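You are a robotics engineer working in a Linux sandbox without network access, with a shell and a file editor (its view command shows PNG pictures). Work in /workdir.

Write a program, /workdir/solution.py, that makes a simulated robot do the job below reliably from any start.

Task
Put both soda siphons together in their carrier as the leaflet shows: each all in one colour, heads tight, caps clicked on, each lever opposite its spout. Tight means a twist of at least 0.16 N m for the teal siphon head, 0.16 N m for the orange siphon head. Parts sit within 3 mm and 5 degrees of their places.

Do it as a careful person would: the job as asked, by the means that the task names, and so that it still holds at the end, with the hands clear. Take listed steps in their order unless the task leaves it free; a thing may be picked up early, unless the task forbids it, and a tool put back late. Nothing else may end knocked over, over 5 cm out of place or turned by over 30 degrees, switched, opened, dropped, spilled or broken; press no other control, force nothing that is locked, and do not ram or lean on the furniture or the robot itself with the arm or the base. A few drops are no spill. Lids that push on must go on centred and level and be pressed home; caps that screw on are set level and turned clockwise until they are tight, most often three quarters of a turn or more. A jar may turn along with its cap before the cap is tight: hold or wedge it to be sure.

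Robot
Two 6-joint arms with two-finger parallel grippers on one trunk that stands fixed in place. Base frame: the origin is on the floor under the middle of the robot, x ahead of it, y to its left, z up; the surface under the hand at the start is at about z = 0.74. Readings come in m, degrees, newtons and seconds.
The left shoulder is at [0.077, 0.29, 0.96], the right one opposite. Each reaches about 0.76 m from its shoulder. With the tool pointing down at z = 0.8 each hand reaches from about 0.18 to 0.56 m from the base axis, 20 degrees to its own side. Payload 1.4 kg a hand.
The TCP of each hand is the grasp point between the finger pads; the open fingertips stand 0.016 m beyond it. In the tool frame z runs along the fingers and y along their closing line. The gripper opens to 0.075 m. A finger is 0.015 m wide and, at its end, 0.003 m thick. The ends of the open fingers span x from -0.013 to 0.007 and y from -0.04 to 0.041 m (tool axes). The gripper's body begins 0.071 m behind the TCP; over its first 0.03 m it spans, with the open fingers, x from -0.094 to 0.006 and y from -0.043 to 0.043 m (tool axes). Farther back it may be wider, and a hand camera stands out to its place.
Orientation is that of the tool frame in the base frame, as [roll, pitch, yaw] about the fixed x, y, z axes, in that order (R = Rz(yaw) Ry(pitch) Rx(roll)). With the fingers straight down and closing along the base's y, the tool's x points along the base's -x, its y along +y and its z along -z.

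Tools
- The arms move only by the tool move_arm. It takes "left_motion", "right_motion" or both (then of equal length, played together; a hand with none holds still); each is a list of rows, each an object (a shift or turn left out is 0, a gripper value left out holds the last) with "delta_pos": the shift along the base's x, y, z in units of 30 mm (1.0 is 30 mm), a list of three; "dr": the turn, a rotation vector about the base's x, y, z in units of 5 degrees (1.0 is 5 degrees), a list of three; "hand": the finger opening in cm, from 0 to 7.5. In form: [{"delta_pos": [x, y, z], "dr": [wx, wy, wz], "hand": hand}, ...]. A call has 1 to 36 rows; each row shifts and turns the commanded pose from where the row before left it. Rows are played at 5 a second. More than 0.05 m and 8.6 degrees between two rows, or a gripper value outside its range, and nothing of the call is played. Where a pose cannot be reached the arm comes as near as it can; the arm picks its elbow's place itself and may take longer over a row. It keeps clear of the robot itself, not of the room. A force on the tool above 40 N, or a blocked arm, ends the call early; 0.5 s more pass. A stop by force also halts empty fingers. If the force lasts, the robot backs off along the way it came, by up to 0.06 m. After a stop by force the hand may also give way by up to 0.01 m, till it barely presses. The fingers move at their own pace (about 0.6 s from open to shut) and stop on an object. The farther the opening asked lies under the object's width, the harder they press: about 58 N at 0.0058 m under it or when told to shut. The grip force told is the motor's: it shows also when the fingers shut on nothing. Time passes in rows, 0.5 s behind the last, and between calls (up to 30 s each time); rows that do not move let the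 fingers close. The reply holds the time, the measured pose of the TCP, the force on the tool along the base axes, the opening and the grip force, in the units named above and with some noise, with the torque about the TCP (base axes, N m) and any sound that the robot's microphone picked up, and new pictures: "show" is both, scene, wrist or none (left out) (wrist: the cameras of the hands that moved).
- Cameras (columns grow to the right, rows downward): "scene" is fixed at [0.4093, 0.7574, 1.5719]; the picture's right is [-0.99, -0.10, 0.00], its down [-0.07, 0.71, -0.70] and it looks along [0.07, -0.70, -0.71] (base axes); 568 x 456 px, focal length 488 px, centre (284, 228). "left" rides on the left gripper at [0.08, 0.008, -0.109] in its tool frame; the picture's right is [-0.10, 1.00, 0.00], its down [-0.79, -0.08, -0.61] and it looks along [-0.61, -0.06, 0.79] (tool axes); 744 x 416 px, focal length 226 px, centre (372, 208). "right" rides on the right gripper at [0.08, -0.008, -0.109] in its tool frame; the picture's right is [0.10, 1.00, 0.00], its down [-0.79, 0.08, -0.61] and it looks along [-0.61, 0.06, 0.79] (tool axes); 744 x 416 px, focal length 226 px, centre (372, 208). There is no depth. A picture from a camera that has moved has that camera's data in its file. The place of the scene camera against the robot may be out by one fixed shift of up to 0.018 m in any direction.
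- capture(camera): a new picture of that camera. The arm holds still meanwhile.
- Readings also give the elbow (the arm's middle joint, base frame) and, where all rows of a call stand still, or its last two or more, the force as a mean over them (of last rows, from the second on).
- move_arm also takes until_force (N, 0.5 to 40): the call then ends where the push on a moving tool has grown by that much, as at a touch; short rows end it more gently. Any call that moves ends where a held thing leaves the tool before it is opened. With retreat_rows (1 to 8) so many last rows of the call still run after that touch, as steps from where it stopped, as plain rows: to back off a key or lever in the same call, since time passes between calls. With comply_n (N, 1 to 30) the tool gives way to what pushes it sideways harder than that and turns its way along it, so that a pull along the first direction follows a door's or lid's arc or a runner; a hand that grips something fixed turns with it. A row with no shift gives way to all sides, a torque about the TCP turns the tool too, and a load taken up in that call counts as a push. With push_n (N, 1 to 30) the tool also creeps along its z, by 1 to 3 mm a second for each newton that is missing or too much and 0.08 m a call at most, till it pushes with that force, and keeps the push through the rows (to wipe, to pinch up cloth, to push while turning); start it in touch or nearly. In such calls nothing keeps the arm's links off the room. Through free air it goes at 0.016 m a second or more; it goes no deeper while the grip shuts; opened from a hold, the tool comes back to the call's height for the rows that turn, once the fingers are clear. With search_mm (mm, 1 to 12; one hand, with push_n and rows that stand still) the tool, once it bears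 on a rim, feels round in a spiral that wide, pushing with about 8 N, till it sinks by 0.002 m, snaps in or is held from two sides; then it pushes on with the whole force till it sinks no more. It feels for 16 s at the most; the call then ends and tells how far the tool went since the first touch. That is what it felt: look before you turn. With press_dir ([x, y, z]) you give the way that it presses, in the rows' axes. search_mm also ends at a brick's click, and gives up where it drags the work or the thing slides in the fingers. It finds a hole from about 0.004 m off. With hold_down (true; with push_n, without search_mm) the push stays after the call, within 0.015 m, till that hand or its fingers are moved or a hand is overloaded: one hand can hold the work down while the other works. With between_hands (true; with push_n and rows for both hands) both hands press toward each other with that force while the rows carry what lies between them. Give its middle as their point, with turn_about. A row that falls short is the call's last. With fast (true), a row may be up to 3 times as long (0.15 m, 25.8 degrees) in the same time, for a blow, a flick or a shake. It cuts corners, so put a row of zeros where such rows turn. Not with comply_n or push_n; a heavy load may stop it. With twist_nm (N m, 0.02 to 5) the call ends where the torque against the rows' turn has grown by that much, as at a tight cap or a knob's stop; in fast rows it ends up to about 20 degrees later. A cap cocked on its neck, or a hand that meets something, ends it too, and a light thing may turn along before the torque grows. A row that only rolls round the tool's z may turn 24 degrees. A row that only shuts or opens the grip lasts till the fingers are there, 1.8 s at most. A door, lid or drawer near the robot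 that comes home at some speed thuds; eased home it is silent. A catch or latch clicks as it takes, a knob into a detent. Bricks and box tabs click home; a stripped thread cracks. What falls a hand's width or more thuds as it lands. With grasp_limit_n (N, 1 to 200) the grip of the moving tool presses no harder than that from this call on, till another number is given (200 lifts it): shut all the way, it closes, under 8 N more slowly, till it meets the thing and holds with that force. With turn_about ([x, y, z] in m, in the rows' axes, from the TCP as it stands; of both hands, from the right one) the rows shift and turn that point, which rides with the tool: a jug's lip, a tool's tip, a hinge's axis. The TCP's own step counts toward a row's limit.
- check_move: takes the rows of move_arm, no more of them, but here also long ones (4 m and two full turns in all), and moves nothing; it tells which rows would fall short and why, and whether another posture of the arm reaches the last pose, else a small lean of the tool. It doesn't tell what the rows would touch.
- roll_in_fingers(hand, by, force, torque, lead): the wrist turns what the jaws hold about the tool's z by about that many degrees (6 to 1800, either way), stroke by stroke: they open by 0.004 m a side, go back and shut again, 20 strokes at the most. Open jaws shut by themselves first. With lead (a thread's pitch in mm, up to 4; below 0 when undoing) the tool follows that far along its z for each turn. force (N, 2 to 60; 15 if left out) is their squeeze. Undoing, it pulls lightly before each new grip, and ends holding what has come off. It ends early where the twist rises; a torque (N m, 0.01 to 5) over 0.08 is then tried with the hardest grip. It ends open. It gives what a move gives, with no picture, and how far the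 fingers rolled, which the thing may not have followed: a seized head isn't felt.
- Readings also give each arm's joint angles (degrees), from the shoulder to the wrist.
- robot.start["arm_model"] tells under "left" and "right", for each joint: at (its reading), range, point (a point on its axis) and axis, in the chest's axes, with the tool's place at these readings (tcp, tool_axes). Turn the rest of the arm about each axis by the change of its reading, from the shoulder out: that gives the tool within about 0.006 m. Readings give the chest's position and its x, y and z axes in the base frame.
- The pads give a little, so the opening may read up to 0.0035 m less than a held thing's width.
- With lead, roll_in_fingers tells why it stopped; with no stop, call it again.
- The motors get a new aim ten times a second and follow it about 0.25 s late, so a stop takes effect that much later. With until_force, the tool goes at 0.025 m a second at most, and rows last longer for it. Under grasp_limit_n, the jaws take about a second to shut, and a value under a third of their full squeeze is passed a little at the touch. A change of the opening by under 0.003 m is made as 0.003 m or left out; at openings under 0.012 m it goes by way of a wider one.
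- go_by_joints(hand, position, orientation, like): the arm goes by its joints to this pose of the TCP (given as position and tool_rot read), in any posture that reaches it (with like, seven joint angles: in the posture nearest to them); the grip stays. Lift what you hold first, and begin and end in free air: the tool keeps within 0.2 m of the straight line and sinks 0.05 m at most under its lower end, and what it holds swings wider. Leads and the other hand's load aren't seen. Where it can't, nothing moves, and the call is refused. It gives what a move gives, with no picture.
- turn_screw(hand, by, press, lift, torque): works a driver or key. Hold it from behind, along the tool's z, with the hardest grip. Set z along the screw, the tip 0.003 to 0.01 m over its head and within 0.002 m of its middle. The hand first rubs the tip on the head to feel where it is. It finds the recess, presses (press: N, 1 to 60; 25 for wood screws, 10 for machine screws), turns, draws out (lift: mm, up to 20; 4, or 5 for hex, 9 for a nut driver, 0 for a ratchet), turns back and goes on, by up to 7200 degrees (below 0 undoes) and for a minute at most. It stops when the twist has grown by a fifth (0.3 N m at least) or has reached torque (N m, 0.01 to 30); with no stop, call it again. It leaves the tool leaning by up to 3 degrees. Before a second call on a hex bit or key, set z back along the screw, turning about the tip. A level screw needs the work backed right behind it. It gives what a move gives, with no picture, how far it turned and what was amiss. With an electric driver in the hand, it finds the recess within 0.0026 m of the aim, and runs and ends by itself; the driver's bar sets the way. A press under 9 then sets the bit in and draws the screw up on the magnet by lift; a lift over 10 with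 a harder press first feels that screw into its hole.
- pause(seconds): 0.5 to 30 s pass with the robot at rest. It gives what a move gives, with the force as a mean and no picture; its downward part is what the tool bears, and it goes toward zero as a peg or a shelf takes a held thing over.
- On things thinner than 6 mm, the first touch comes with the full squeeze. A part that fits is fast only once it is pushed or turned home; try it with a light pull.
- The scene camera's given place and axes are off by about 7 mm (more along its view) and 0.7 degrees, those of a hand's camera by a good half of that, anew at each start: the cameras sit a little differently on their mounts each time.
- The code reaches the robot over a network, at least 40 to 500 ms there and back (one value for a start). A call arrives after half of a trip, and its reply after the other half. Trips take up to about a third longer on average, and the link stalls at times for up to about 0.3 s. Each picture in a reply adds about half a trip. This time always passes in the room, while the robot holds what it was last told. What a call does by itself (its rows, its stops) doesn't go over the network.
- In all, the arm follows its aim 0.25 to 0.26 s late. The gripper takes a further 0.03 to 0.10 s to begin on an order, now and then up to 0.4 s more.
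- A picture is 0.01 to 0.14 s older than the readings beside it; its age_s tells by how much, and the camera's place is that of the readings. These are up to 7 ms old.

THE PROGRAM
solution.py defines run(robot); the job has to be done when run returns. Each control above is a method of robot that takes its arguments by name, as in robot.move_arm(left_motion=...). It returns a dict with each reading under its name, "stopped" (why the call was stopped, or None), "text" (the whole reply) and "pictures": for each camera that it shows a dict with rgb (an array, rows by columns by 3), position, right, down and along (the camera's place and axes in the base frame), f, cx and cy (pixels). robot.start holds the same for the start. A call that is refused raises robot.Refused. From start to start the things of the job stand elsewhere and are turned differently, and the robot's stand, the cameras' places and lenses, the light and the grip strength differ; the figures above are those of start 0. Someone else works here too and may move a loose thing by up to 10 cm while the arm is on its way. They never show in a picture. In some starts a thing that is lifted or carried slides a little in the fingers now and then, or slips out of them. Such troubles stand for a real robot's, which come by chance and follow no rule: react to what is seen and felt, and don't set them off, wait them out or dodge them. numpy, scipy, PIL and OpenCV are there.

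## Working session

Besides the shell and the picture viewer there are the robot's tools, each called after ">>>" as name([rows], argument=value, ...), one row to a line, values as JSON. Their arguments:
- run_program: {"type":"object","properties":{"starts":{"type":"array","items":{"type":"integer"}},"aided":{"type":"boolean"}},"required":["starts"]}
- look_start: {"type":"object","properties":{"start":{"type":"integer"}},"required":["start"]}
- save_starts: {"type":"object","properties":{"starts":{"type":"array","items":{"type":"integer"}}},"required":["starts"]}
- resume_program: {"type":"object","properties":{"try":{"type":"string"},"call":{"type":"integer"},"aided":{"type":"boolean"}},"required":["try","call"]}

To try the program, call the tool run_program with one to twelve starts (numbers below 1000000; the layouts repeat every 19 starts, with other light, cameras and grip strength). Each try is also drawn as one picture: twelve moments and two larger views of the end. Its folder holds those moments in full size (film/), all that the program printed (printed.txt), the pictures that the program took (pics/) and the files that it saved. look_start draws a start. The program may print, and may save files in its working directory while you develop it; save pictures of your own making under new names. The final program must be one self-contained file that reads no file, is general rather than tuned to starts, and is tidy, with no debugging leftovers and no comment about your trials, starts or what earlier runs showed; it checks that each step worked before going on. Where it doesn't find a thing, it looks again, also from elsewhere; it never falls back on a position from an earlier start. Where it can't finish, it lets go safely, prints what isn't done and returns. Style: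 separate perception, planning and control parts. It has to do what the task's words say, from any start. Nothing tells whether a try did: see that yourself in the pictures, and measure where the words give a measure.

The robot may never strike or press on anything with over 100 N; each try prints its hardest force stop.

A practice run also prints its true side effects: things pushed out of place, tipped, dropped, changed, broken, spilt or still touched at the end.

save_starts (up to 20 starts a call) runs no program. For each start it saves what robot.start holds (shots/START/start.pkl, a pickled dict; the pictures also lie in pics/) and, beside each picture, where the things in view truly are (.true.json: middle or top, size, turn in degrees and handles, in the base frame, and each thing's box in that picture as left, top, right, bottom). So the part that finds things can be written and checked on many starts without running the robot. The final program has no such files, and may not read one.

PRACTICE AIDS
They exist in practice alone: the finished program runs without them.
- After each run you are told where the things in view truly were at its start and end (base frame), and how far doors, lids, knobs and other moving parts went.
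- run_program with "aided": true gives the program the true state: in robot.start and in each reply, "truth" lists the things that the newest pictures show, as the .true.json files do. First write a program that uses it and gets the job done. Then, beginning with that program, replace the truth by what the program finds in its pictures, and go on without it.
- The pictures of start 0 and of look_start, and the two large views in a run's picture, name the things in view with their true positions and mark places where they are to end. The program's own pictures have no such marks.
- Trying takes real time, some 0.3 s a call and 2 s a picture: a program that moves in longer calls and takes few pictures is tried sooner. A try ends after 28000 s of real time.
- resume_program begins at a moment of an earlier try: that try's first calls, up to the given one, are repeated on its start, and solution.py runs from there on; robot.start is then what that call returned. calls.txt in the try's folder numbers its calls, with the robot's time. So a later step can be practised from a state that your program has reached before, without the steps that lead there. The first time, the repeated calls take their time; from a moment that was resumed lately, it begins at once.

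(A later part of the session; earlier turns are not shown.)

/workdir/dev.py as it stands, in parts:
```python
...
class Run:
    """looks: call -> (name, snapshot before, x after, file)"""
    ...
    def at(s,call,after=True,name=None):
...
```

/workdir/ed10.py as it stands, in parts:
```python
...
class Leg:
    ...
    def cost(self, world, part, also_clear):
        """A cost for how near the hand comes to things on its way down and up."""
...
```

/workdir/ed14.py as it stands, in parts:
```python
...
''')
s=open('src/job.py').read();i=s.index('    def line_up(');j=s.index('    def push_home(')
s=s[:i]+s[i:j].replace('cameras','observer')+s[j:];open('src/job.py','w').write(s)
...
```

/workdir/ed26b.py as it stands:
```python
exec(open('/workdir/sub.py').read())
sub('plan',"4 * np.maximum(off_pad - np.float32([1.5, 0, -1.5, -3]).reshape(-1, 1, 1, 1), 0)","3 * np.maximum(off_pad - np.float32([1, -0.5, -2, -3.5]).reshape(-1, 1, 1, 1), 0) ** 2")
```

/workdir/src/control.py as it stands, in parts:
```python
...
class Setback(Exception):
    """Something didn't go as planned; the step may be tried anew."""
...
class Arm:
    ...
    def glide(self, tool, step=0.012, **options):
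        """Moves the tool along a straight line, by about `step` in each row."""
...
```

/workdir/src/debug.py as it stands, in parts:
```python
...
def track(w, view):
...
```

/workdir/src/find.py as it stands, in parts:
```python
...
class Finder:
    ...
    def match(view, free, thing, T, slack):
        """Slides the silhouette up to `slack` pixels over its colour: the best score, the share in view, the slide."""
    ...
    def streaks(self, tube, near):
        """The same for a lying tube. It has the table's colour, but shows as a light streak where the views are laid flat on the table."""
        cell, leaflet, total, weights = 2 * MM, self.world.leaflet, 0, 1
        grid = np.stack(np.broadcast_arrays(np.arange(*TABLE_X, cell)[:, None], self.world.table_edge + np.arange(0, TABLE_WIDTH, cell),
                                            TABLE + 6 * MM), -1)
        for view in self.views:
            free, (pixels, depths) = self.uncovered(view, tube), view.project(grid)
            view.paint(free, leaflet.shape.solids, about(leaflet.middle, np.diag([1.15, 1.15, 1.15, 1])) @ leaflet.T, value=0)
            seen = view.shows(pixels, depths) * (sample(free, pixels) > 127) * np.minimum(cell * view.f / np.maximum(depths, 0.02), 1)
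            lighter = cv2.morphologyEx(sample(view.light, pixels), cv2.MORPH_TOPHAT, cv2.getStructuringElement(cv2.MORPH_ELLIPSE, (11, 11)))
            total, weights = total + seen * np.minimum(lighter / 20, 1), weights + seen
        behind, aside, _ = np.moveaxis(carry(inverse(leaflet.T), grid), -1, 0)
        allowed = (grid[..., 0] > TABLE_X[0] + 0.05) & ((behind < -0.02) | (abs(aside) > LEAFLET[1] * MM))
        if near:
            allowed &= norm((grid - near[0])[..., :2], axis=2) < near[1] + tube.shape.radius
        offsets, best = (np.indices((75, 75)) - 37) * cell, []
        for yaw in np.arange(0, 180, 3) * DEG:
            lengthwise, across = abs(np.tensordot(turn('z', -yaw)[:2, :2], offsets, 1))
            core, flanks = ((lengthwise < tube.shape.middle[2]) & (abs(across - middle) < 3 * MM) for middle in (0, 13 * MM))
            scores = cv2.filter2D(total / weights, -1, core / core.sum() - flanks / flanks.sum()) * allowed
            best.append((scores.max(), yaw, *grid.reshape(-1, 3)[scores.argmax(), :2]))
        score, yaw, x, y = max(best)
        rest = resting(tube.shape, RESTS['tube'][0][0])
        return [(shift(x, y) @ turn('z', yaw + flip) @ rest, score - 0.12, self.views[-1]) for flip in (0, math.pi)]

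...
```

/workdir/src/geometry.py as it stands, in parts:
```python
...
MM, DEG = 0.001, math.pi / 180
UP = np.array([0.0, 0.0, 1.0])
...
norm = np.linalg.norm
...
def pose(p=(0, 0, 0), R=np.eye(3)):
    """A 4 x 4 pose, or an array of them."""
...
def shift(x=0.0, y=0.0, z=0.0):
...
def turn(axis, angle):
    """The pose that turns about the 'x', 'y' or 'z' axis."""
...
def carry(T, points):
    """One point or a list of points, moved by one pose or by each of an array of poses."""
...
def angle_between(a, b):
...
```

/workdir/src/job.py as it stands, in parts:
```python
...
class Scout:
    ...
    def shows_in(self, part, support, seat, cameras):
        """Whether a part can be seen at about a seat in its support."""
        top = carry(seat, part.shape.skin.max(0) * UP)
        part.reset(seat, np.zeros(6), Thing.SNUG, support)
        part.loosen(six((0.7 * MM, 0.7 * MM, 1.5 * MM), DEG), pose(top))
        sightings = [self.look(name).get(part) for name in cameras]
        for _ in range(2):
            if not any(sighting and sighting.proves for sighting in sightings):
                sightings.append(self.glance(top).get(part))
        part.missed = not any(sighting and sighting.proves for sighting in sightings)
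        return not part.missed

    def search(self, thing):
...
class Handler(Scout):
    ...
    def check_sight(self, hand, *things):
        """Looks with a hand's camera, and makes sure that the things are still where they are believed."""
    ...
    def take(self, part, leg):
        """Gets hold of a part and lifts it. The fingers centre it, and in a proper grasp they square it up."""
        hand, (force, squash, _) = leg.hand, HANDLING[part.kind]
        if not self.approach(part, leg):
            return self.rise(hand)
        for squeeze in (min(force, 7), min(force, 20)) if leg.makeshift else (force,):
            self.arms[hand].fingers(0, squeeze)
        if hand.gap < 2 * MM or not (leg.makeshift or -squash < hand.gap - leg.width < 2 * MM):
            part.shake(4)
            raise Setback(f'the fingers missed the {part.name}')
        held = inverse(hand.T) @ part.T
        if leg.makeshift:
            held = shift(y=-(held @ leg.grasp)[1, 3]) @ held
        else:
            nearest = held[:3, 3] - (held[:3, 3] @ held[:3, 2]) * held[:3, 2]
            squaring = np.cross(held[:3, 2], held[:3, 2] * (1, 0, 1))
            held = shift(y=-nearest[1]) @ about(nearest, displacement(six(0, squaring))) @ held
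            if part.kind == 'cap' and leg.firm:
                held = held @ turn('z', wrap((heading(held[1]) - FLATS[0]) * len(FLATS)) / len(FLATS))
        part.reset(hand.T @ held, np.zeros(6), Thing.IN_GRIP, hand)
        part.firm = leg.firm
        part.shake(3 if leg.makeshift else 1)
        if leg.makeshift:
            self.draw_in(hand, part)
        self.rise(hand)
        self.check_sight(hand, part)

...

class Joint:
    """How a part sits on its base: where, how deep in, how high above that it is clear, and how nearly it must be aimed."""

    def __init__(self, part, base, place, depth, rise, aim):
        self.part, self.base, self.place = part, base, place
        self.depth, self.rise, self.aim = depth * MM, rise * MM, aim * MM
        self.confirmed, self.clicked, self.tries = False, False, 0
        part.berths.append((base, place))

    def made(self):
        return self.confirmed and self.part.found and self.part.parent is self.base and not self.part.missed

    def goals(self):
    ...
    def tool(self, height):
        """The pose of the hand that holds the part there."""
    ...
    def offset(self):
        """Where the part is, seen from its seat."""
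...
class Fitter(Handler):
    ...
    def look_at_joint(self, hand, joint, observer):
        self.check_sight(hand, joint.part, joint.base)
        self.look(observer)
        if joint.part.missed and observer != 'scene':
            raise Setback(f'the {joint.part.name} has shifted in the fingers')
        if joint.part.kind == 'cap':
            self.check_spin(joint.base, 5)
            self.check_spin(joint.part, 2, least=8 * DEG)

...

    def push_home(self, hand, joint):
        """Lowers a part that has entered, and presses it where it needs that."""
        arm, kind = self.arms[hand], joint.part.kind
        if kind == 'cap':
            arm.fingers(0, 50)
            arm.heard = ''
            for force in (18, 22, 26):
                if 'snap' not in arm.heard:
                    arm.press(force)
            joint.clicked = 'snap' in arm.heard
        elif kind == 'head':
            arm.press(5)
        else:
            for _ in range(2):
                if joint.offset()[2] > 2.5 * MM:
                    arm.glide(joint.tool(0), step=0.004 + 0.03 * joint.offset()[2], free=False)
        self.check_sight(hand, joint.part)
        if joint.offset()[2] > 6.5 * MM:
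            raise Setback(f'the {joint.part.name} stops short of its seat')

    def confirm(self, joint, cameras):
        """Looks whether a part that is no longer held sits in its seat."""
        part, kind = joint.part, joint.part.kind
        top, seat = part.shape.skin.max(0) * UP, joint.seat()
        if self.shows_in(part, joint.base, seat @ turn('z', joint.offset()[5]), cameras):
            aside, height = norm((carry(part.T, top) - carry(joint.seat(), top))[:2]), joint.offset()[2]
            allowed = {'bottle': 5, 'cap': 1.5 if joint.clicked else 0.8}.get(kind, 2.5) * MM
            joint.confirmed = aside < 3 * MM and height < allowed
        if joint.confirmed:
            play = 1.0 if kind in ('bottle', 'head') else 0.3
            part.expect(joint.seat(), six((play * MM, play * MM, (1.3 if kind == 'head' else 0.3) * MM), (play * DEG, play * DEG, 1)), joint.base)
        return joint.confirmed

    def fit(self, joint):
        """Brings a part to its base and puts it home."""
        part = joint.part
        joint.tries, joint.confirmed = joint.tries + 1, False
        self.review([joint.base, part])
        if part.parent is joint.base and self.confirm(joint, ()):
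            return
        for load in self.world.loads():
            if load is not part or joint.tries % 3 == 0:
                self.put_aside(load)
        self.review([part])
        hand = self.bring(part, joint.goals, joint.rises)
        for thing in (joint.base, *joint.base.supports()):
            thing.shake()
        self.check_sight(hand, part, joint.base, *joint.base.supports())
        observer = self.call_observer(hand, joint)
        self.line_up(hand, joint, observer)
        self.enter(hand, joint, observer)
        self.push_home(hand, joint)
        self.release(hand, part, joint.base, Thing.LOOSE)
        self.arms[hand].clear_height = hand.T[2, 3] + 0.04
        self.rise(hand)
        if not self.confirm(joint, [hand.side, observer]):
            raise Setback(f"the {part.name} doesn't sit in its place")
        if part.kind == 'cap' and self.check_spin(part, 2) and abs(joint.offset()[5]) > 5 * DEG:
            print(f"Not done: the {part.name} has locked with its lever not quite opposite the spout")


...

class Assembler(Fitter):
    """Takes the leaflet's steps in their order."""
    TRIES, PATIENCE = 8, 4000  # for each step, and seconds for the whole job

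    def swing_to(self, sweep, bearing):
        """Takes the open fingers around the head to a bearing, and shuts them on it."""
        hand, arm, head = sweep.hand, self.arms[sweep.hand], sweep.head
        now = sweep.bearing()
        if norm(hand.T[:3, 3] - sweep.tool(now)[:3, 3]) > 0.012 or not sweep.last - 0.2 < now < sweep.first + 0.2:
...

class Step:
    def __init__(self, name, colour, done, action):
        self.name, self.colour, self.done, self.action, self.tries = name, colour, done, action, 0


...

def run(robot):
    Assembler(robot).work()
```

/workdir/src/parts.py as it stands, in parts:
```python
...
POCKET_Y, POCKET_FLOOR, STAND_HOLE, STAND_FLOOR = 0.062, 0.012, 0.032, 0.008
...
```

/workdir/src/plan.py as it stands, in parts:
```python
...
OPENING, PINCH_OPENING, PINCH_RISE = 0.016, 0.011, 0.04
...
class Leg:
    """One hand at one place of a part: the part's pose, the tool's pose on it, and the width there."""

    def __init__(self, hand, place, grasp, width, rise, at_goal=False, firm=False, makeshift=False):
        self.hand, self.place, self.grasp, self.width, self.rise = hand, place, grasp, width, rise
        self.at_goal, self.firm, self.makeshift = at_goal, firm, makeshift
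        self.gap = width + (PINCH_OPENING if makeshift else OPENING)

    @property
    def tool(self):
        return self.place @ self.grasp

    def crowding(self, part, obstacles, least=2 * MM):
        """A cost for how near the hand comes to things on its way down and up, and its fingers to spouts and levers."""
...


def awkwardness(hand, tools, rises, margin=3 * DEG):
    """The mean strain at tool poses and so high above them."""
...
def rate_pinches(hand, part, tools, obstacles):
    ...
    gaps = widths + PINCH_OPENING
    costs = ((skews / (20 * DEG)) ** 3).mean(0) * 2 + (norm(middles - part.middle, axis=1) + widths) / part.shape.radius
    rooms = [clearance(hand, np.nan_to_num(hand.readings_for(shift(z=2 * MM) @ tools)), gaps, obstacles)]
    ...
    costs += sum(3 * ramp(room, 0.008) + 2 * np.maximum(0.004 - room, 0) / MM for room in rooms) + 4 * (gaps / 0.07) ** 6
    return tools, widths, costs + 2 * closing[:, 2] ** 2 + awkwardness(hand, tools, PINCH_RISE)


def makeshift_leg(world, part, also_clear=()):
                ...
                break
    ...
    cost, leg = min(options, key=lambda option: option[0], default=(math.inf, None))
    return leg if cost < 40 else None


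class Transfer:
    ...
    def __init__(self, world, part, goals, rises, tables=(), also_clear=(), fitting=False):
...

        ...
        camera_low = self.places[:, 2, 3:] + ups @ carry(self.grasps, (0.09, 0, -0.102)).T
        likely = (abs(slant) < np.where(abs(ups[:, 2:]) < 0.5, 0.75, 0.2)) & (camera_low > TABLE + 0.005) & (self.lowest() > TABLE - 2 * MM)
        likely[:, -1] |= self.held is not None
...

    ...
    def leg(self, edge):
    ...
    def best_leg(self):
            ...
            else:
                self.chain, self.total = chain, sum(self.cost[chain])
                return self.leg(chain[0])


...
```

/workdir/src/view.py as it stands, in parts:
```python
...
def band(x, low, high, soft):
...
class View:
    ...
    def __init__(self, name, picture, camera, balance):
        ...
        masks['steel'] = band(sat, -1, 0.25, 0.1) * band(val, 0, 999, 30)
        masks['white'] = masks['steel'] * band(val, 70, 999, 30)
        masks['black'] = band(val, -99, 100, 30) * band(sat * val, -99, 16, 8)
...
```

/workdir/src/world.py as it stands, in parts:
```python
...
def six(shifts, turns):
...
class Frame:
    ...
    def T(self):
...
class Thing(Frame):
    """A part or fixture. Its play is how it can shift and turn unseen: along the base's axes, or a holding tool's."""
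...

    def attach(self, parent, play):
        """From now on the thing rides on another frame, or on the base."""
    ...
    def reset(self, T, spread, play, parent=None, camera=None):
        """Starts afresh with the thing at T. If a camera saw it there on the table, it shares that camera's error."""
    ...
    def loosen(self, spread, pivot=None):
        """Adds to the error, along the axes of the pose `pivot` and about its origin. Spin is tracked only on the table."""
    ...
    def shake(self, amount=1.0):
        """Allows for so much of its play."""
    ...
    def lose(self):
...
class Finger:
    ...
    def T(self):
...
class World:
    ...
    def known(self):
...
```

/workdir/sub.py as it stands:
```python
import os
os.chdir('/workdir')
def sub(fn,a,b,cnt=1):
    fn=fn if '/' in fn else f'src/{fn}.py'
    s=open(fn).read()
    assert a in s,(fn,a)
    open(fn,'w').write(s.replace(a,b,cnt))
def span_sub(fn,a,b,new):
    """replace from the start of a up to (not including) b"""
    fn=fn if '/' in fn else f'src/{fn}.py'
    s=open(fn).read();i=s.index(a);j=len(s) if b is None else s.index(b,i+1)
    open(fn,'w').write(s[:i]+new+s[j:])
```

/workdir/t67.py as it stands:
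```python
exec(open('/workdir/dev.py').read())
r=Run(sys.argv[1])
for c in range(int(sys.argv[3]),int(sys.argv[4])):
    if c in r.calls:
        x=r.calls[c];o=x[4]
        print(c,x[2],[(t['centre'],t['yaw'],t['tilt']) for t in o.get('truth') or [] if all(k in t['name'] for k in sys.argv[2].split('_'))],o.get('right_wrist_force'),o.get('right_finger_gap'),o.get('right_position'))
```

```bash
cd /workdir && cat > ed27.py <<'E'
exec(open('/workdir/sub.py').read())
sub('plan',"costs = ((skews / (20 * DEG)) ** 3).mean(0) * 2 +","costs = ((skews / (15 * DEG)) ** 4).mean(0) +")
sub('plan',"return tools, widths, costs + 2 * closing[:, 2] ** 2 + awkwardness(hand, tools, PINCH_RISE)","return tools, widths, costs + 3 * closing[:, 2] ** 2 + 0.6 * awkwardness(hand, tools, PINCH_RISE)")
sub('plan',"return leg if cost < 40 else None","return leg if cost < 90 else None")
sub('view',"masks['steel'] * band(val, 70, 999, 30)","masks['steel'] * band(val, np.percentile(val[::4, ::4], 90) / 4, 999, 30)")
sub('find',"return [(shift(x, y) @ turn('z', yaw + flip) @ rest, score - 0.12, self.views[-1]) for flip in (0, math.pi)]",
"""return [(shift(x, y) @ turn('z', yaw + flip) @ shift(slide) @ rest, score - 0.12, self.views[-1])
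                for slide in np.array([0, 7, -7, 14, -14, 21, -21]) * MM for flip in (0, math.pi)]""")
sub('job',"""            part.shake(4)
            raise Setback(f'the fingers missed""","""            part.lose()
            raise Setback(f'the fingers missed""")
sub('job',"for squeeze in (min(force, 7), min(force, 20)) if leg.makeshift else (force,):","for squeeze in ((7, 20) if part.kind == 'head' else (min(force, 7),)) if leg.makeshift else (force,):")
E
python3 ed27.py && python3 t81.py 2>&1 | cut -c1-260; cat t83.py; python3 l.py 033_start66 195 216 150
```

```text
3 orange head 4s True right w 40.7 tilt 60 slant -0.44 [ 4. 81. 38.  3. 23. 45.] skews [10. 14.] ends [21.  1.  2.] [-20.   5.   1.] awk 0.8 room 6.5 crowd 0.9 cost 4.6
8 orange head 9s True right w 32.8 tilt 48 slant -0.38 [23. 74. 43. 22. 30. 61.] skews [14. 14.] ends [16.  2. 46.] [-16.   3.  43.] awk 0.5 room 12.1 crowd 0.5 cost 3.4
13 orange head 0s False right w 25.2 tilt 42 slant 0.34 [  8.  76.  39.  23.   3. -27.] skews [0. 0.] ends [-13.   0.  54.] [12.  1. 53.] awk 0.8 room 4.9 crowd 0.0 cost 3.3
14 orange cap 4s True right w 30.0 tilt 57 slant 0.00 [-18.  84.  31.   7.  -1.  -1.] skews [19. 14.] ends [-12. -11.  20.] [16. -3. 20.] awk 4.1 room 0.3 crowd 0.6 cost 10.8
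16 orange cap 7s True right w 33.5 tilt 38 slant -0.00 [ 15.  66.  54.  27. -21. -31.] skews [0. 3.] ends [-12.  12.  20.] [ 14. -10.  20.] awk 0.1 room 11.9 crowd 0.5 cost 1.7
18 brass pin 4s True right w 17.8 tilt 45 slant 0.44 [ 13.  75.  40.  19.  -1. -40.] skews [ 8. 10.] ends [ 1.  7. 31.] [-1. -8. 22.] awk 0.6 room 4.6 crowd 0.7 cost 3.3
exec(open('/workdir/dev.py').read())
r=Run(sys.argv[1]);w=r.w;ims=[]
_t=Finder.trial
def tr(f,t,T,v):
    s=_t(f,t,T,v);print(f'   trial {s:.3f} axis',T[:3,2]);return s
Finder.trial=tr
for last,n in [map(int,a.split(':')) for a in sys.argv[2:]]:
    calls=[l[0] for l in r.looks if l[0]<=last][-n:];V=[]
    for c in calls:
        v=r.at(c);v.T=v.camera.T;v.robot_bodies=w.robot_bodies(v);v.robot_cover=np.zeros(v.size[::-1],np.uint8)
        for shape,T,_ in v.robot_bodies: v.paint(v.robot_cover,shape.solids,T)
        V.append(v)
    for v,f in zip(V,w.spare_frames):
        f.put(v.T);w.belief.rewrite(f.slot,np.zeros((6,len(w.belief.x))));w.belief.P[f.slot,f.slot]=np.diag(six(MM,0.15*DEG)**2);v.camera=f
    tube=next((t for t in w.tubes if not t.found or t.parent is None),w.tubes[0]);t0=time.time();tube.found=False
    F=Finder(w,V);print(last,n,'score',round(F.streaks(tube,None)[0][1],2));h=F.find(tube)
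    if tube.found:
        for v in V: s=w.fit(v,[tube]).get(tube)
        print('   found',np.round(tube.middle,4)*1000,'axis',tube.T[:3,2],f'heading {heading(tube.T[:2,2])/DEG:.1f}',s and (s.length,s.coloured,s.edged),f'{time.time()-t0:.1f}s')
        ims.append(zoom(w,V[-1],tube.middle,0.1,400,str(last)))
    else: print('   hints',h)
if ims: grid(ims,4)
195 run l 8 [-1.6 2.0 -3.5 0.2 0.3 0]
196 look l 1.5mm 0.19deg obottle:123/98^2.2 bstand:94/99^2.5 wtube:387/99^1.6 wtube:250/99^2.5 thead:105/99^2.9 ohead:155/98^3.0 rseal:237/99^2.1
196 DROPPING white tube
197 run l 9 [-1.2 0 -2.5 0.3 0.5 -0.1]
198 fingers (0.0267,) 26.5
199 fingers (0, 20) 0.0
199 STEP fit white tube
199 recover 
201 fingers (0.0267,) 26.9
202 run l 2 [1.5 -1.0 -1.8 0.2 0.2 0.0]
202 search white tube
203 look s 0.2mm 0.01deg wcarrier:308/97 tbottle:91/99 obottle:81/99 bstand:148/99 wtube:76/99 thead:72/99 ohead:78/98 tcap:42/99 ocap:45/99 rseal:45/99 r
204 look l 0.8mm 0.10deg wtube:188/99 thead:129/99 ohead:166/99
205 look r 0.5mm 0.19deg wcarrier:80/94^1.9 bstand:27/99^1.5 wtube:164/99^1.3 thead:138/97^1.5 ohead:146/98^1.5 bpin:34/98^1.5
205 streaks 0.35 [0.48 -0.3 0.75]
205 trial 0.44 [-0.26 0.97 0.04]
205 trial 0.48 [0.26 -0.97 0.04]
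205 take white tube right lean 83 at [0.46 -0.23 0.74] q [-11. 51. 84. 45. 4. -65.]
207 park left
208 run l 32 [1.1 -0.2 0.2 -0.1 -0.1 0.0]
209 run r 20 [-0.2 0.1 -3.2 0 0.3 0]
210 look r 2.5mm 0.24deg wtube:428/98^3.2 thead:284/96^3.3 ohead:105/99^3.4
210 trim 0 calls [-2.2 -0.4 6.5 0 -0.4 -0.1] -> [-2.2 -0.4 6.5 0 -0.4 -0.1] True
211 run r 7 [-1.0 1.9 -0.1 -0.1 0.2 0.2]
212 look r 1.0mm 0.20deg wtube:501/98 thead:467/97^1.1 ohead:93/99^1.1
213 trim 1 calls [0.9 -1.3 -5.3 0.1 -0.3 -0.1] -> [-0.6 -0.4 -0.3 0.5 -0.6 0.5] True
214 fingers (0, 20) 11.6
214 SETBACK the fingers missed the white tube
214 STEP fit white tube
214 recover 
216 fingers (np.float64(0.024),) 24.1
```

```bash
cd /workdir && python3 t83.py 033_start66 205:3 210:4 212:3 | grep -v trial; python3 - <<'E'
exec(open('/workdir/dev.py').read())
r=Run('033_start66')
for c in (205,210,212):
    print([ (t['centre'],t['yaw'],t['tilt']) for t in r.calls[c][4].get('truth',[]) if 'tube' in t['name']])
E
```

```text
205 3 score 0.34
   found [ 476.3 -288.2  746.8] axis [ 0.24 -0.97  0.04] heading -75.9 (np.float64(48.0), np.float64(1.0), np.float64(0.9375)) 2.6s
210 4 score 0.45
   found [ 475.9 -285.6  746.7] axis [ 0.24 -0.97  0.04] heading -76.0 (np.float64(394.7884550793683), np.float64(1.0), np.float64(0.9608938547486033)) 3.2s
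212 3 score 0.36
   found [ 476.  -285.7  746.7] axis [ 0.24 -0.97  0.04] heading -75.8 (np.float64(470.5886060070443), np.float64(1.0), np.float64(0.9827586206896551)) 3.2s
[([0.47, -0.285, 0.746], 15.0, 88), ([0.491, -0.183, 0.819], -92.0, 0), ([0.493, -0.151, 0.769], -92.0, 0)]
[([0.47, -0.285, 0.746], 15.0, 88), ([0.491, -0.183, 0.819], -92.0, 0), ([0.493, -0.151, 0.769], -92.0, 0)]
[([0.47, -0.285, 0.746], 15.0, 88), ([0.491, -0.183, 0.819], -92.0, 0), ([0.493, -0.151, 0.769], -92.0, 0)]
```

View /workdir/v/a.png

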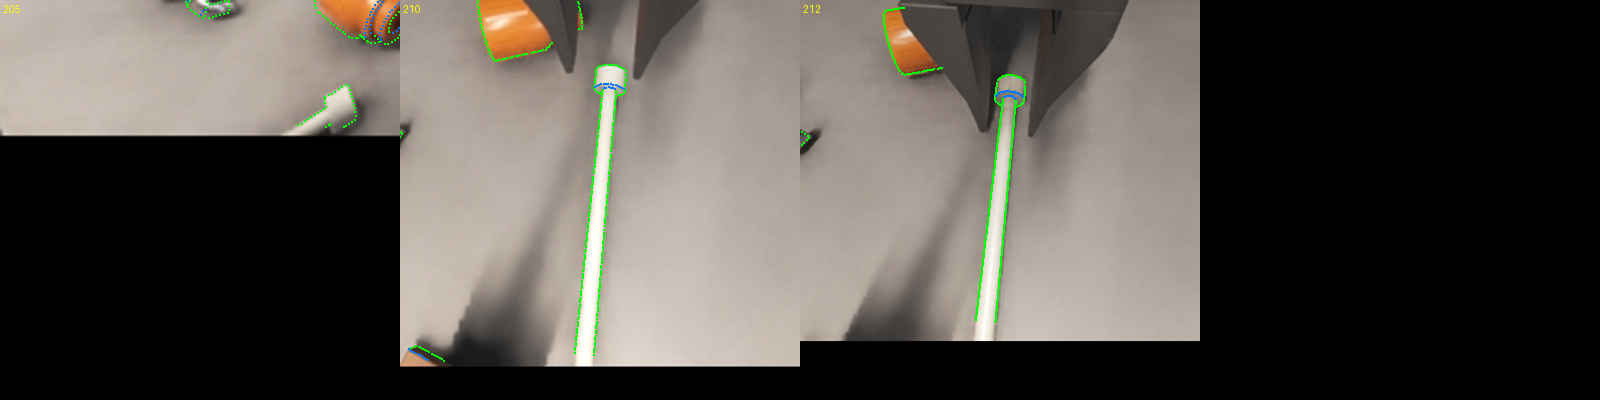

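```bash
cd /workdir && cat > t89.py <<'E'
exec(open('/workdir/dev.py').read())
import re
def tilt(t,s): return angle_between(t.T[:3,2],s.T[:3,2])/DEG
r=Run('033_start68');w=r.w
for c,name in ((221,'seal'),(227,'seal'),(233,'seal'),(242,'bottle'),(245,'bottle'),(247,'bottle'),(249,'bottle')):
    for play in (Thing.SNUG,Thing.LOOSE):
        v=r.at(c,False);B=w.bottles[0]
        if name=='seal': part=next(s for s in w.seals if s.parent is B);sup=B;seat=B.T@shift(z=0.148)
        else: part=B;sup=w.carrier;seat=sup.T@shift(0,POCKET_Y*np.sign(sup.T[1,1]),POCKET_FLOOR)
        top=carry(seat,part.shape.skin.max(0)*UP)
        part.reset(seat,np.zeros(6),play,sup);part.loosen(six((0.7*MM,0.7*MM,1.5*MM),DEG),pose(top))
        s=w.track(v).get(part)
        print(c,name,'loose' if play is Thing.LOOSE else 'snug',s and (round(s.length),round(s.coloured,2),round(s.edged,2),s.proves),f'tilt {tilt(part,sup):.1f}',np.round((carry(part.T,part.shape.skin.max(0)*UP)-top)/MM,1),part.missed)
for run in sorted(glob.glob('runs/029_*'))+['runs/033_start72','runs/033_start109']:
    r=Run(run[5:]);w=r.w;L=open(run+'/log.txt').read().split('\n');out=[]
    for i,l in enumerate(L):
        m=re.match(r' *(\d+) .* shows_in (\w+ \w+) in (\w+ \w+)',l)
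        if not m or ' look ' not in L[i+1]: continue
        c=int(m[1])+1
        try: v=r.at(c,False)
        except Exception as e: continue
        cand=[t for t in w.known() if t.name==m[2] and t.parent is not None and t.parent.name==m[3]]
        if not cand: continue
        part=cand[0];T0=part.T;part.play=Thing.LOOSE;s=w.track(v).get(part)
        out.append(f'{part.kind[:2]}:'+(f'{s.edged*10:.0f}/{tilt(part,part.parent):.1f}' if s else '-'))
    print(run[5:],*out,flush=True)
E
python3 t89.py 2>&1 | tail -40
```

```text
221 seal snug None tilt 0.0 [-0.6  0.3  0. ] False
221 seal loose (99, np.float64(1.0), np.float64(0.97), np.True_) tilt 36.5 [-2.6 -0.4  4.3] False
227 seal snug None tilt 0.0 [0.1 0.1 0. ] False
227 seal loose (75, np.float64(1.0), np.float64(0.7), np.True_) tilt 34.1 [-0.  -1.4  3.4] False
233 seal snug (114, np.float64(1.0), np.float64(0.38), True) tilt 0.2 [-0.4 -0.5  0.3] False
233 seal loose (99, np.float64(1.0), np.float64(0.98), np.True_) tilt 34.0 [ 0.1 -2.8  2.7] False
242 bottle snug None tilt 0.0 [-2.7  4.1  0. ] False
242 bottle loose None tilt 0.0 [-2.6  4.1  0. ] False
245 bottle snug None tilt 0.0 [ 1.3 -1.6 -0. ] False
245 bottle loose (207, np.float64(1.0), np.float64(0.73), np.True_) tilt 13.3 [-27.2  -6.3   2.5] False
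247 bottle snug None tilt 0.0 [ 1.1 -0.4  0. ] False
247 bottle loose None tilt 0.0 [ 1.1 -0.4  0. ] False
249 bottle snug None tilt 0.0 [0.3 0.2 0. ] False
249 bottle loose (123, np.float64(1.0), np.float64(0.98), np.True_) tilt 12.7 [-19.2 -23.2   1.9] False
029_start38 bo:9/0.1 bo:9/0.3 se:9/26.9 se:10/1.0 tu:9/0.4 tu:8/2.1 he:7/0.5 he:8/0.2 pi:10/0.8 pi:9/1.4 ca:7/0.2 ca:7/0.6
029_start39 bo:9/0.2 bo:9/0.1 se:10/0.3 se:10/0.4 tu:9/2.6 tu:10/0.5 he:9/0.7 he:9/3.0 pi:10/1.2 pi:9/2.2 ca:7/0.1 ca:7/0.5
029_start41 bo:9/0.7 bo:8/0.3 se:10/0.7 se:10/0.5 tu:8/1.4 tu:7/1.0 he:8/0.8
029_start44 bo:9/0.4 bo:9/0.1 se:10/0.9 se:10/0.5 tu:9/2.7 tu:10/0.3 he:9/0.8 he:9/1.3 pi:10/1.3 pi:9/0.9 ca:7/0.4 ca:8/0.6
029_start45 bo:9/1.4 bo:8/0.7 se:10/0.3 se:10/1.1 tu:8/0.3 tu:10/0.4 he:9/1.2 he:7/0.5 pi:10/1.7 pi:8/0.5 ca:6/0.6 ca:9/0.4
029_start46 bo:9/0.3 bo:10/0.5 se:10/0.7 se:10/1.0 tu:8/1.8 tu:8/1.8 he:9/0.8 he:9/1.6 pi:10/0.6 pi:10/1.1 ca:7/0.4 ca:7/0.6
029_start47 bo:9/0.6 bo:9/0.3 se:10/0.5 se:10/0.7
029_start49 bo:9/0.1 bo:9/0.1 se:9/0.7 se:9/0.9 tu:9/2.9 tu:8/1.5 he:8/1.5 he:4/3.7 pi:10/2.0 pi:8/1.2 ca:7/0.4
029_start51 bo:9/0.3 bo:10/0.6 se:10/0.4 se:9/0.2 tu:9/1.9 tu:9/1.5 he:8/1.0 he:7/0.3 pi:9/1.5 pi:10/2.3 ca:7/0.0 ca:8/0.3
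029_start52 bo:9/0.2 bo:8/0.3 se:10/0.5 se:9/0.1 tu:8/0.8 tu:9/2.5 he:8/0.8 he:8/0.7 pi:10/1.6 pi:9/2.1 ca:7/0.3 ca:7/0.5
029_start54 bo:9/0.7 bo:9/0.2 se:10/1.0 se:10/0.8 tu:10/0.3 tu:8/0.3 he:8/0.3 he:7/1.4 pi:8/0.1 pi:8/0.8 ca:7/0.2 ca:8/0.7
029_start56 bo:9/0.4 bo:10/0.7 se:10/0.3 se:9/0.5 tu:9/0.8 tu:10/1.5 he:10/1.1 he:8/0.5 pi:10/1.4 pi:10/2.0 ca:8/0.9 ca:7/0.2
033_start72 bo:10/0.2 bo:9/0.8 se:10/0.4 se:10/0.2 tu:8/1.0 tu:9/1.9 he:7/0.5 he:8/0.3 pi:10/1.2 pi:10/2.2 ca:7/0.8 ca:7/0.0
033_start109 bo:8/0.6 bo:9/0.0 se:9/0.2 se:10/0.4 tu:8/0.2 tu:8/1.4 he:9/0.3 he:8/0.3 pi:9/0.9 pi:10/1.8 ca:6/0.3
```

```bash
cd /workdir && grep -n "confirmed" runs/029_start38/log.txt | cut -c1-200 | head -5; grep -h "confirmed" runs/0{27,29,33}*/log.txt | grep -oE "\(\[[^)]*\)" | awk -F'],' '{split($2,a,","); if (a[1]+0>2) print}' | sort | uniq -c | sort -rn | head
```

```text
148:  73  133.6   confirmed True [-1.2 -0.3 -0.0 -0.2  0.5  0.0] [([0.549, 0.082, 0.829], 0, -105.0, 0.752)]
194: 110  193.6   confirmed True [-0.5  1.0  0.1  0.1  0.5 -0.0] [([0.55, -0.041, 0.829], 0, 64.0, 0.752)]
286: 234  333.1   confirmed True [-0.8 -0.0 -1.0  0.0  0.0 -0.0] [([0.547, 0.083, 0.913], 29, 56.0, 0.897)]
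332: 269  391.8   confirmed True [-0.4 -0.2 -0.1  0.1  0.2 -0.0] [([0.55, -0.041, 0.908], 0, 91.0, 0.9)]
378: 313  456.7   confirmed True [ 0.1  0.2 -0.1 -0.3  0.3  0.0] [([0.548, 0.083, 0.856], 0, -105.0, 0.785)]
      1 ([0.6, 0.007, 0.911], 18, -51.0, 0.899)
      1 ([0.547, 0.083, 0.913], 29, 56.0, 0.897)
```

```bash
cd /workdir && python3 l.py 029_start38 215 236 170; python3 t67.py 029_start38 "seal" 224 236 | cut -c1-220; grep -l "0.911\], 18" runs/*/log.txt
```

```text
225 trim 14 calls [0.1 0.4 -0.2 -4.8 11.1 0] -> [-0.1 1.1 1.9 -4.6 11.0 -0.4] False
226 look l 0.8mm 0.16deg wcarrier:482/98^1.4 tbottle:261/99^1.3 obottle:262/99^1.5 bstand:350/96^1.7 wtube:262/99^1.6 wtube:52/99^1.6 thead:159/97^2.0 ohead:118/99^2.3 ocap:4
227 look r 0.1mm 0.03deg tbottle:261/99 obottle:220/99
227 OFFSET [1.2 -0.3 12.8 -2.0 -12.0 -0.2] +- [0.6 0.2 0.3 0.5 0.5 0.2]
229 entered [1.3 1.3 2.0 -1.8 -10.9 -0.2]
229 push_home 
230 look l 1.2mm 0.12deg wcarrier:527/98^1.5 tbottle:188/99^1.4 obottle:282/98^1.5 bstand:348/97^1.5 wtube:275/98^1.5 wtube:38/98^1.5 thead:159/97^1.8 ohead:108/99^2.0 ocap:4
230 home [1.0 -0.1 2.0 -1.7 -10.6 -0.2]
231 fingers (0.038599999999999995,) 38.7
232 run l 5 [1.4 -0.8 -1.2 0.2 0.4 0]
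232 confirm 
232 shows_in red seal in teal bottle
233 look l 1.2mm 0.18deg wcarrier:362/98^2.0 tbottle:202/99^1.7 obottle:263/99^1.9 bstand:321/97^2.2 wtube:237/98^2.1 wtube:108/99^2.2 thead:160/97^2.6 ohead:124/99^2.9 ocap:
234 look r 0.1mm 0.03deg tbottle:215/99 obottle:223/99
234 shows True
234 confirmed True [-0.8 0 -1.0 0 0 0] [([0.547, 0.083, 0.913], 29, 56.0, 0.897)]
234 STEP fit red seal
234 take red seal left lean 45 at [0.41 0.05 0.74] q [-38. 31. 134. -32. 4. 8.]
235 run l 30 [1.2 -1.1 1.0 0 -0.1 0.3]
236 look l 1.0mm 0.15deg wcarrier:494/99^1.5 tbottle:87/99^1.4 obottle:134/99^1.3 bstand:192/98^1.3 wtube:124/97^1.2 wtube:150/99^1.2 thead:89/96^1.6 rseal:175/99^1.3 bpin:11
236 trim 0 calls [-1.7 -0.6 -2.5 0.2 0.1 -0.4] -> [-1.7 -0.6 -2.5 0.2 0.1 -0.4] True
224 move_arm [([0.54, 0.085, 0.922], 53.0, 2)] [1.1, -0.8, -0.4] 0.075 [0.5769, -0.0435, 0.9818]
225 move_arm [([0.543, 0.084, 0.925], 53.0, 2)] [0.0, 0.7, 0.1] 0.075 [0.5769, -0.0436, 0.9818]
226 capture [([0.543, 0.084, 0.925], 53.0, 2)] None None None
227 capture [([0.543, 0.084, 0.925], 53.0, 2)] None None None
228 move_arm [([0.543, 0.084, 0.921], 53.0, 2)] [0.9, 0.1, 0.1] 0.075 [0.5769, -0.0436, 0.9818]
229 move_arm [([0.544, 0.084, 0.915], 53.0, 2)] [0.9, 1.0, -0.1] 0.075 [0.5769, -0.0436, 0.9818]
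230 capture [([0.544, 0.084, 0.915], 53.0, 2)] None None None
231 move_arm [([0.547, 0.083, 0.913], 56.0, 29)] [0.6, 0.7, 0.5] 0.075 [0.5769, -0.0436, 0.9818]
232 move_arm [([0.547, 0.083, 0.913], 56.0, 29)] [-0.5, 0.7, -0.7] 0.075 [0.5769, -0.0435, 0.9819]
233 capture [([0.547, 0.083, 0.913], 56.0, 29)] None None None
234 capture [([0.547, 0.083, 0.913], 56.0, 29)] None None None
235 move_arm [([0.547, 0.083, 0.913], 56.0, 29)] [0.8, 0.0, -0.1] 0.075 [0.5769, -0.0435, 0.9819]
runs/027_start22/log.txt
```

```bash
cd /workdir && cat > ed28.py <<'E'
exec(open('/workdir/sub.py').read())
sub('job',"part.reset(seat, np.zeros(6), Thing.SNUG, support)","part.reset(seat, np.zeros(6), Thing.LOOSE, support)")
sub('job',"""        return self.confirmed and self.part.found and self.part.parent is self.base and not self.part.missed
""","""        part = self.part
        return self.confirmed and part.found and part.parent is self.base and not part.missed and part.lean < ASKEW
""")
sub('world','''    def attach(self, parent, play):''','''    @property
    def lean(self):
        return angle_between(self.T[:3, 2], UP)

    def attach(self, parent, play):''')
sub('job',"""class Joint:
""","""ASKEW = 12 * DEG


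class Joint:
""")
sub('job',"""            raise Setback(f'the {joint.part.name} has shifted in the fingers')
""","""            raise Setback(f'the {joint.part.name} has shifted in the fingers')
        if joint.part.kind == 'tube' and any(seal.parent is joint.base and seal.lean > ASKEW for seal in self.world.seals):
            raise Setback('the seal sits askew')
""")
sub('job',"""    def push_home(self, hand, joint):""","""    def push_home(self, hand, joint, observer):""")
sub('job',"self.push_home(hand, joint)","self.push_home(hand, joint, observer)")
sub('job',"""        else:
            for _ in range(2):
                if joint.offset()[2] > 2.5 * MM:
                    arm.glide(joint.tool(0), step=0.004 + 0.03 * joint.offset()[2], free=False)
        self.check_sight(hand, joint.part)
""","""        elif kind == 'tube':
            arm.glide(joint.tool(joint.depth - 0.022), step=0.005, free=False)
            self.look_at_joint(hand, joint, observer)
            if joint.offset()[2] > joint.depth - 0.012 or joint.part.lean > ASKEW:
                raise Setback(f'the {joint.part.name} sticks')
        for _ in range(2):
            if joint.offset()[2] > 2.5 * MM and kind not in ('cap', 'head'):
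                arm.glide(joint.tool(0), step=0.004 + 0.03 * joint.offset()[2], free=False)
        self.check_sight(hand)
""")
sub('job',"""            joint.confirmed = aside < 3 * MM and height < allowed
        if joint.confirmed:
""","""            joint.confirmed = aside < 3 * MM and height < allowed and part.lean < 0.7 * ASKEW
        if joint.confirmed:
            part.play = Thing.LOOSE if kind == 'seal' else Thing.SNUG
""")
sub('plan',"np.where(abs(ups[:, 2:]) < 0.5, 0.75, 0.2)","np.where(abs(ups[:, 2:]) < 0.99, 0.75, 0.2)")
sub('plan',"self.chain, self.total = chain, sum(self.cost[chain])","self.total = sum(self.cost[chain])")
s=open('src/job.py').read();i=s.index('class Step:');j=s.index('def run(robot)');blk=s[i:j];s=s[:i]+s[j:]
k=s.index('class Assembler(');s=s[:k]+blk+s[k:];open('src/job.py','w').write(s)
E
python3 ed28.py && grep -n "angle_between(.*T\[:3, 2\], UP)" src/*.py; grep -n "missed" src/job.py; cat build.py
```

```text
src/debug.py:100:traced(Finder, 'candidates', lambda *a: None, lambda r, f, t, *a: note('find', t.name, [f'{a:.2f}/{math.degrees(angle_between(T[:3, 2], UP)):.0f}' for T, a, v in r], r[0][0][:3, 3] if r else None))
src/find.py:181:            lean = angle_between(T[:3, 2], UP) / DEG
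src/world.py:102:        return angle_between(self.T[:3, 2], UP)
44:        """Seeks in so many of the latest views those of the things that are unknown or were missed.
50:        for thing in [thing for thing in things if thing.missed or not thing.found]:
57:            rider.missed = False
137:        part.missed = not any(sighting and sighting.proves for sighting in sightings)
138:        return not part.missed
141:        """Seeks a thing that is unknown or was missed: in the holes nearby, around its last place, then all over the table."""
168:                if (each.missed or not each.found) and each.parent not in self.arms:
207:            load.shake(3 if load.missed else 0.3)
210:            if thing.missed:
243:            raise Setback(f'the fingers missed the {part.name}')
278:        arm.glide(shift(z=7 * MM) @ leg.place @ inverse(part.T) @ hand.T, free=not part.missed)
280:        if not part.missed:
303:            part.missed = True
355:        return self.confirmed and part.found and part.parent is self.base and not part.missed and part.lean < ASKEW
393:        if joint.part.missed and observer != 'scene':
565:            raise Setback(f'the fingers missed the {head.name}')
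import sys,json
N='geometry shapes parts view world find plan control job'.split()
final=sys.argv[1:]==['final']
if not final:
    N.append('debug');json.dump({a.split('=')[0]:a.split('=')[1] for a in sys.argv[1:]},open('/workdir/dev.json','w'))
open('/workdir/solution.py','w').write('\n\n'.join(open(f'/workdir/src/{n}.py').read() for n in N))
```

```bash
cd /workdir && cat > t90.py <<'E'
exec(open('/workdir/dev.py').read())
for run in sys.argv[1:]:
    r=Run(run);w=r.w;out=[]
    for rec in r.looks:
        if not 150<rec[0]<330: continue
        v=r.at(rec[0],False)
        tubes=[t for t in w.tubes if t in w.known() and t.parent is not None and t.parent is not w.stand]
        if not tubes: continue
        S=w.track(v);d=w.belief.x-rec[4]
        for t in tubes:
            s=S.get(t)
            if s and s.length>20: out.append(f'{rec[0]}{v.name[0]}:{s.coloured*10:.0f}/{s.edged*10:.0f}^{norm(d[t.slot][:3])/MM:.1f}')
            elif t.missed: out.append(f'{rec[0]}{v.name[0]}:MISSED')
    print(run,*out)
E
python3 t90.py 033_start68 033_start72 033_start109; python3 build.py final && python3 lint.py | grep -v "unused local"; python3 build.py cap=7500
```

```text
033_start68 185r:10/7^1.6 190r:10/9^0.9 193r:10/9^0.3 194l:10/9^0.1 198r:10/10^0.1 199l:10/10^0.0 204r:10/9^0.1 205l:10/10^0.0 208r:10/10^0.1 209l:10/10^0.0 211r:10/10^0.1 217r:10/9^5.1 220r:10/8^0.5 221l:10/9^0.0 226r:10/9^0.1 227l:10/9^0.0 232r:10/9^0.1 233l:10/9^0.0 236r:MISSED 239s:MISSED 240s:MISSED 241s:MISSED 242l:MISSED 243r:MISSED 245l:MISSED 247l:MISSED 249l:MISSED 251l:MISSED 253l:MISSED 256l:MISSED 258l:MISSED 260l:MISSED 262l:MISSED 265l:MISSED 271r:10/5^1.1 273r:10/5^0.1 326l:9/9^0.0
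033_start72 240r:10/9^0.1 245r:10/9^0.9 248r:10/9^0.4 249l:10/10^0.0 259r:10/9^0.0 260l:10/10^0.0 265r:10/9^0.0 266l:10/10^0.0 268r:9/9^0.0 271r:10/8^0.1 272l:10/9^0.1 276r:10/10^0.0 278r:10/8^0.0 282r:10/9^0.0 282r:10/10^0.0 286r:10/8^0.0 286r:10/9^0.0 289r:10/6^0.0 289r:10/10^0.0 290l:10/8^0.0 290l:10/9^0.0 299r:10/5^0.0 299r:10/9^0.0 300l:10/9^0.0 300l:10/10^0.0 305r:10/5^0.0 305r:10/9^0.0 306l:10/10^0.0 306l:10/10^0.0 308r:10/8^0.0 311r:10/7^1.1 311r:10/9^8.3 312l:10/9^0.0 312l:10/10^0.2
033_start109 189r:10/8^0.0 194r:10/9^0.0 197r:10/9^0.0 198l:10/10^0.0 204r:10/9^0.0 205l:10/10^0.0 207r:10/8^0.0 208l:10/10^0.0 210r:10/10^0.0 213r:10/8^0.1 214l:10/9^0.0 218r:10/10^0.0 220r:10/10^0.0 225r:10/10^0.0 225r:10/10^0.0 229r:10/7^0.0 229r:10/8^0.0 232r:10/7^0.0 232r:10/8^0.0 233l:10/10^0.0 233l:10/9^0.0 240r:10/6^0.0 240r:10/8^0.0 241l:10/10^0.0 241l:10/9^0.0 243r:10/6^0.0 243r:10/9^0.0 244l:10/10^0.0 244l:10/9^0.0 248r:10/7^0.1 248r:10/8^0.0 249l:10/10^0.0 249l:10/9^0.0 251r:10/8^0.0 254r:10/8^0.0 254r:10/8^0.0 255l:10/10^0.0 255l:10/9^0.0 315r:10/9^0.0 315r:10/9^0.0 318r:10/9^0.0 323r:10/9^0.0
never read: []
unknown attrs: []
2630 lines; longest 154
```

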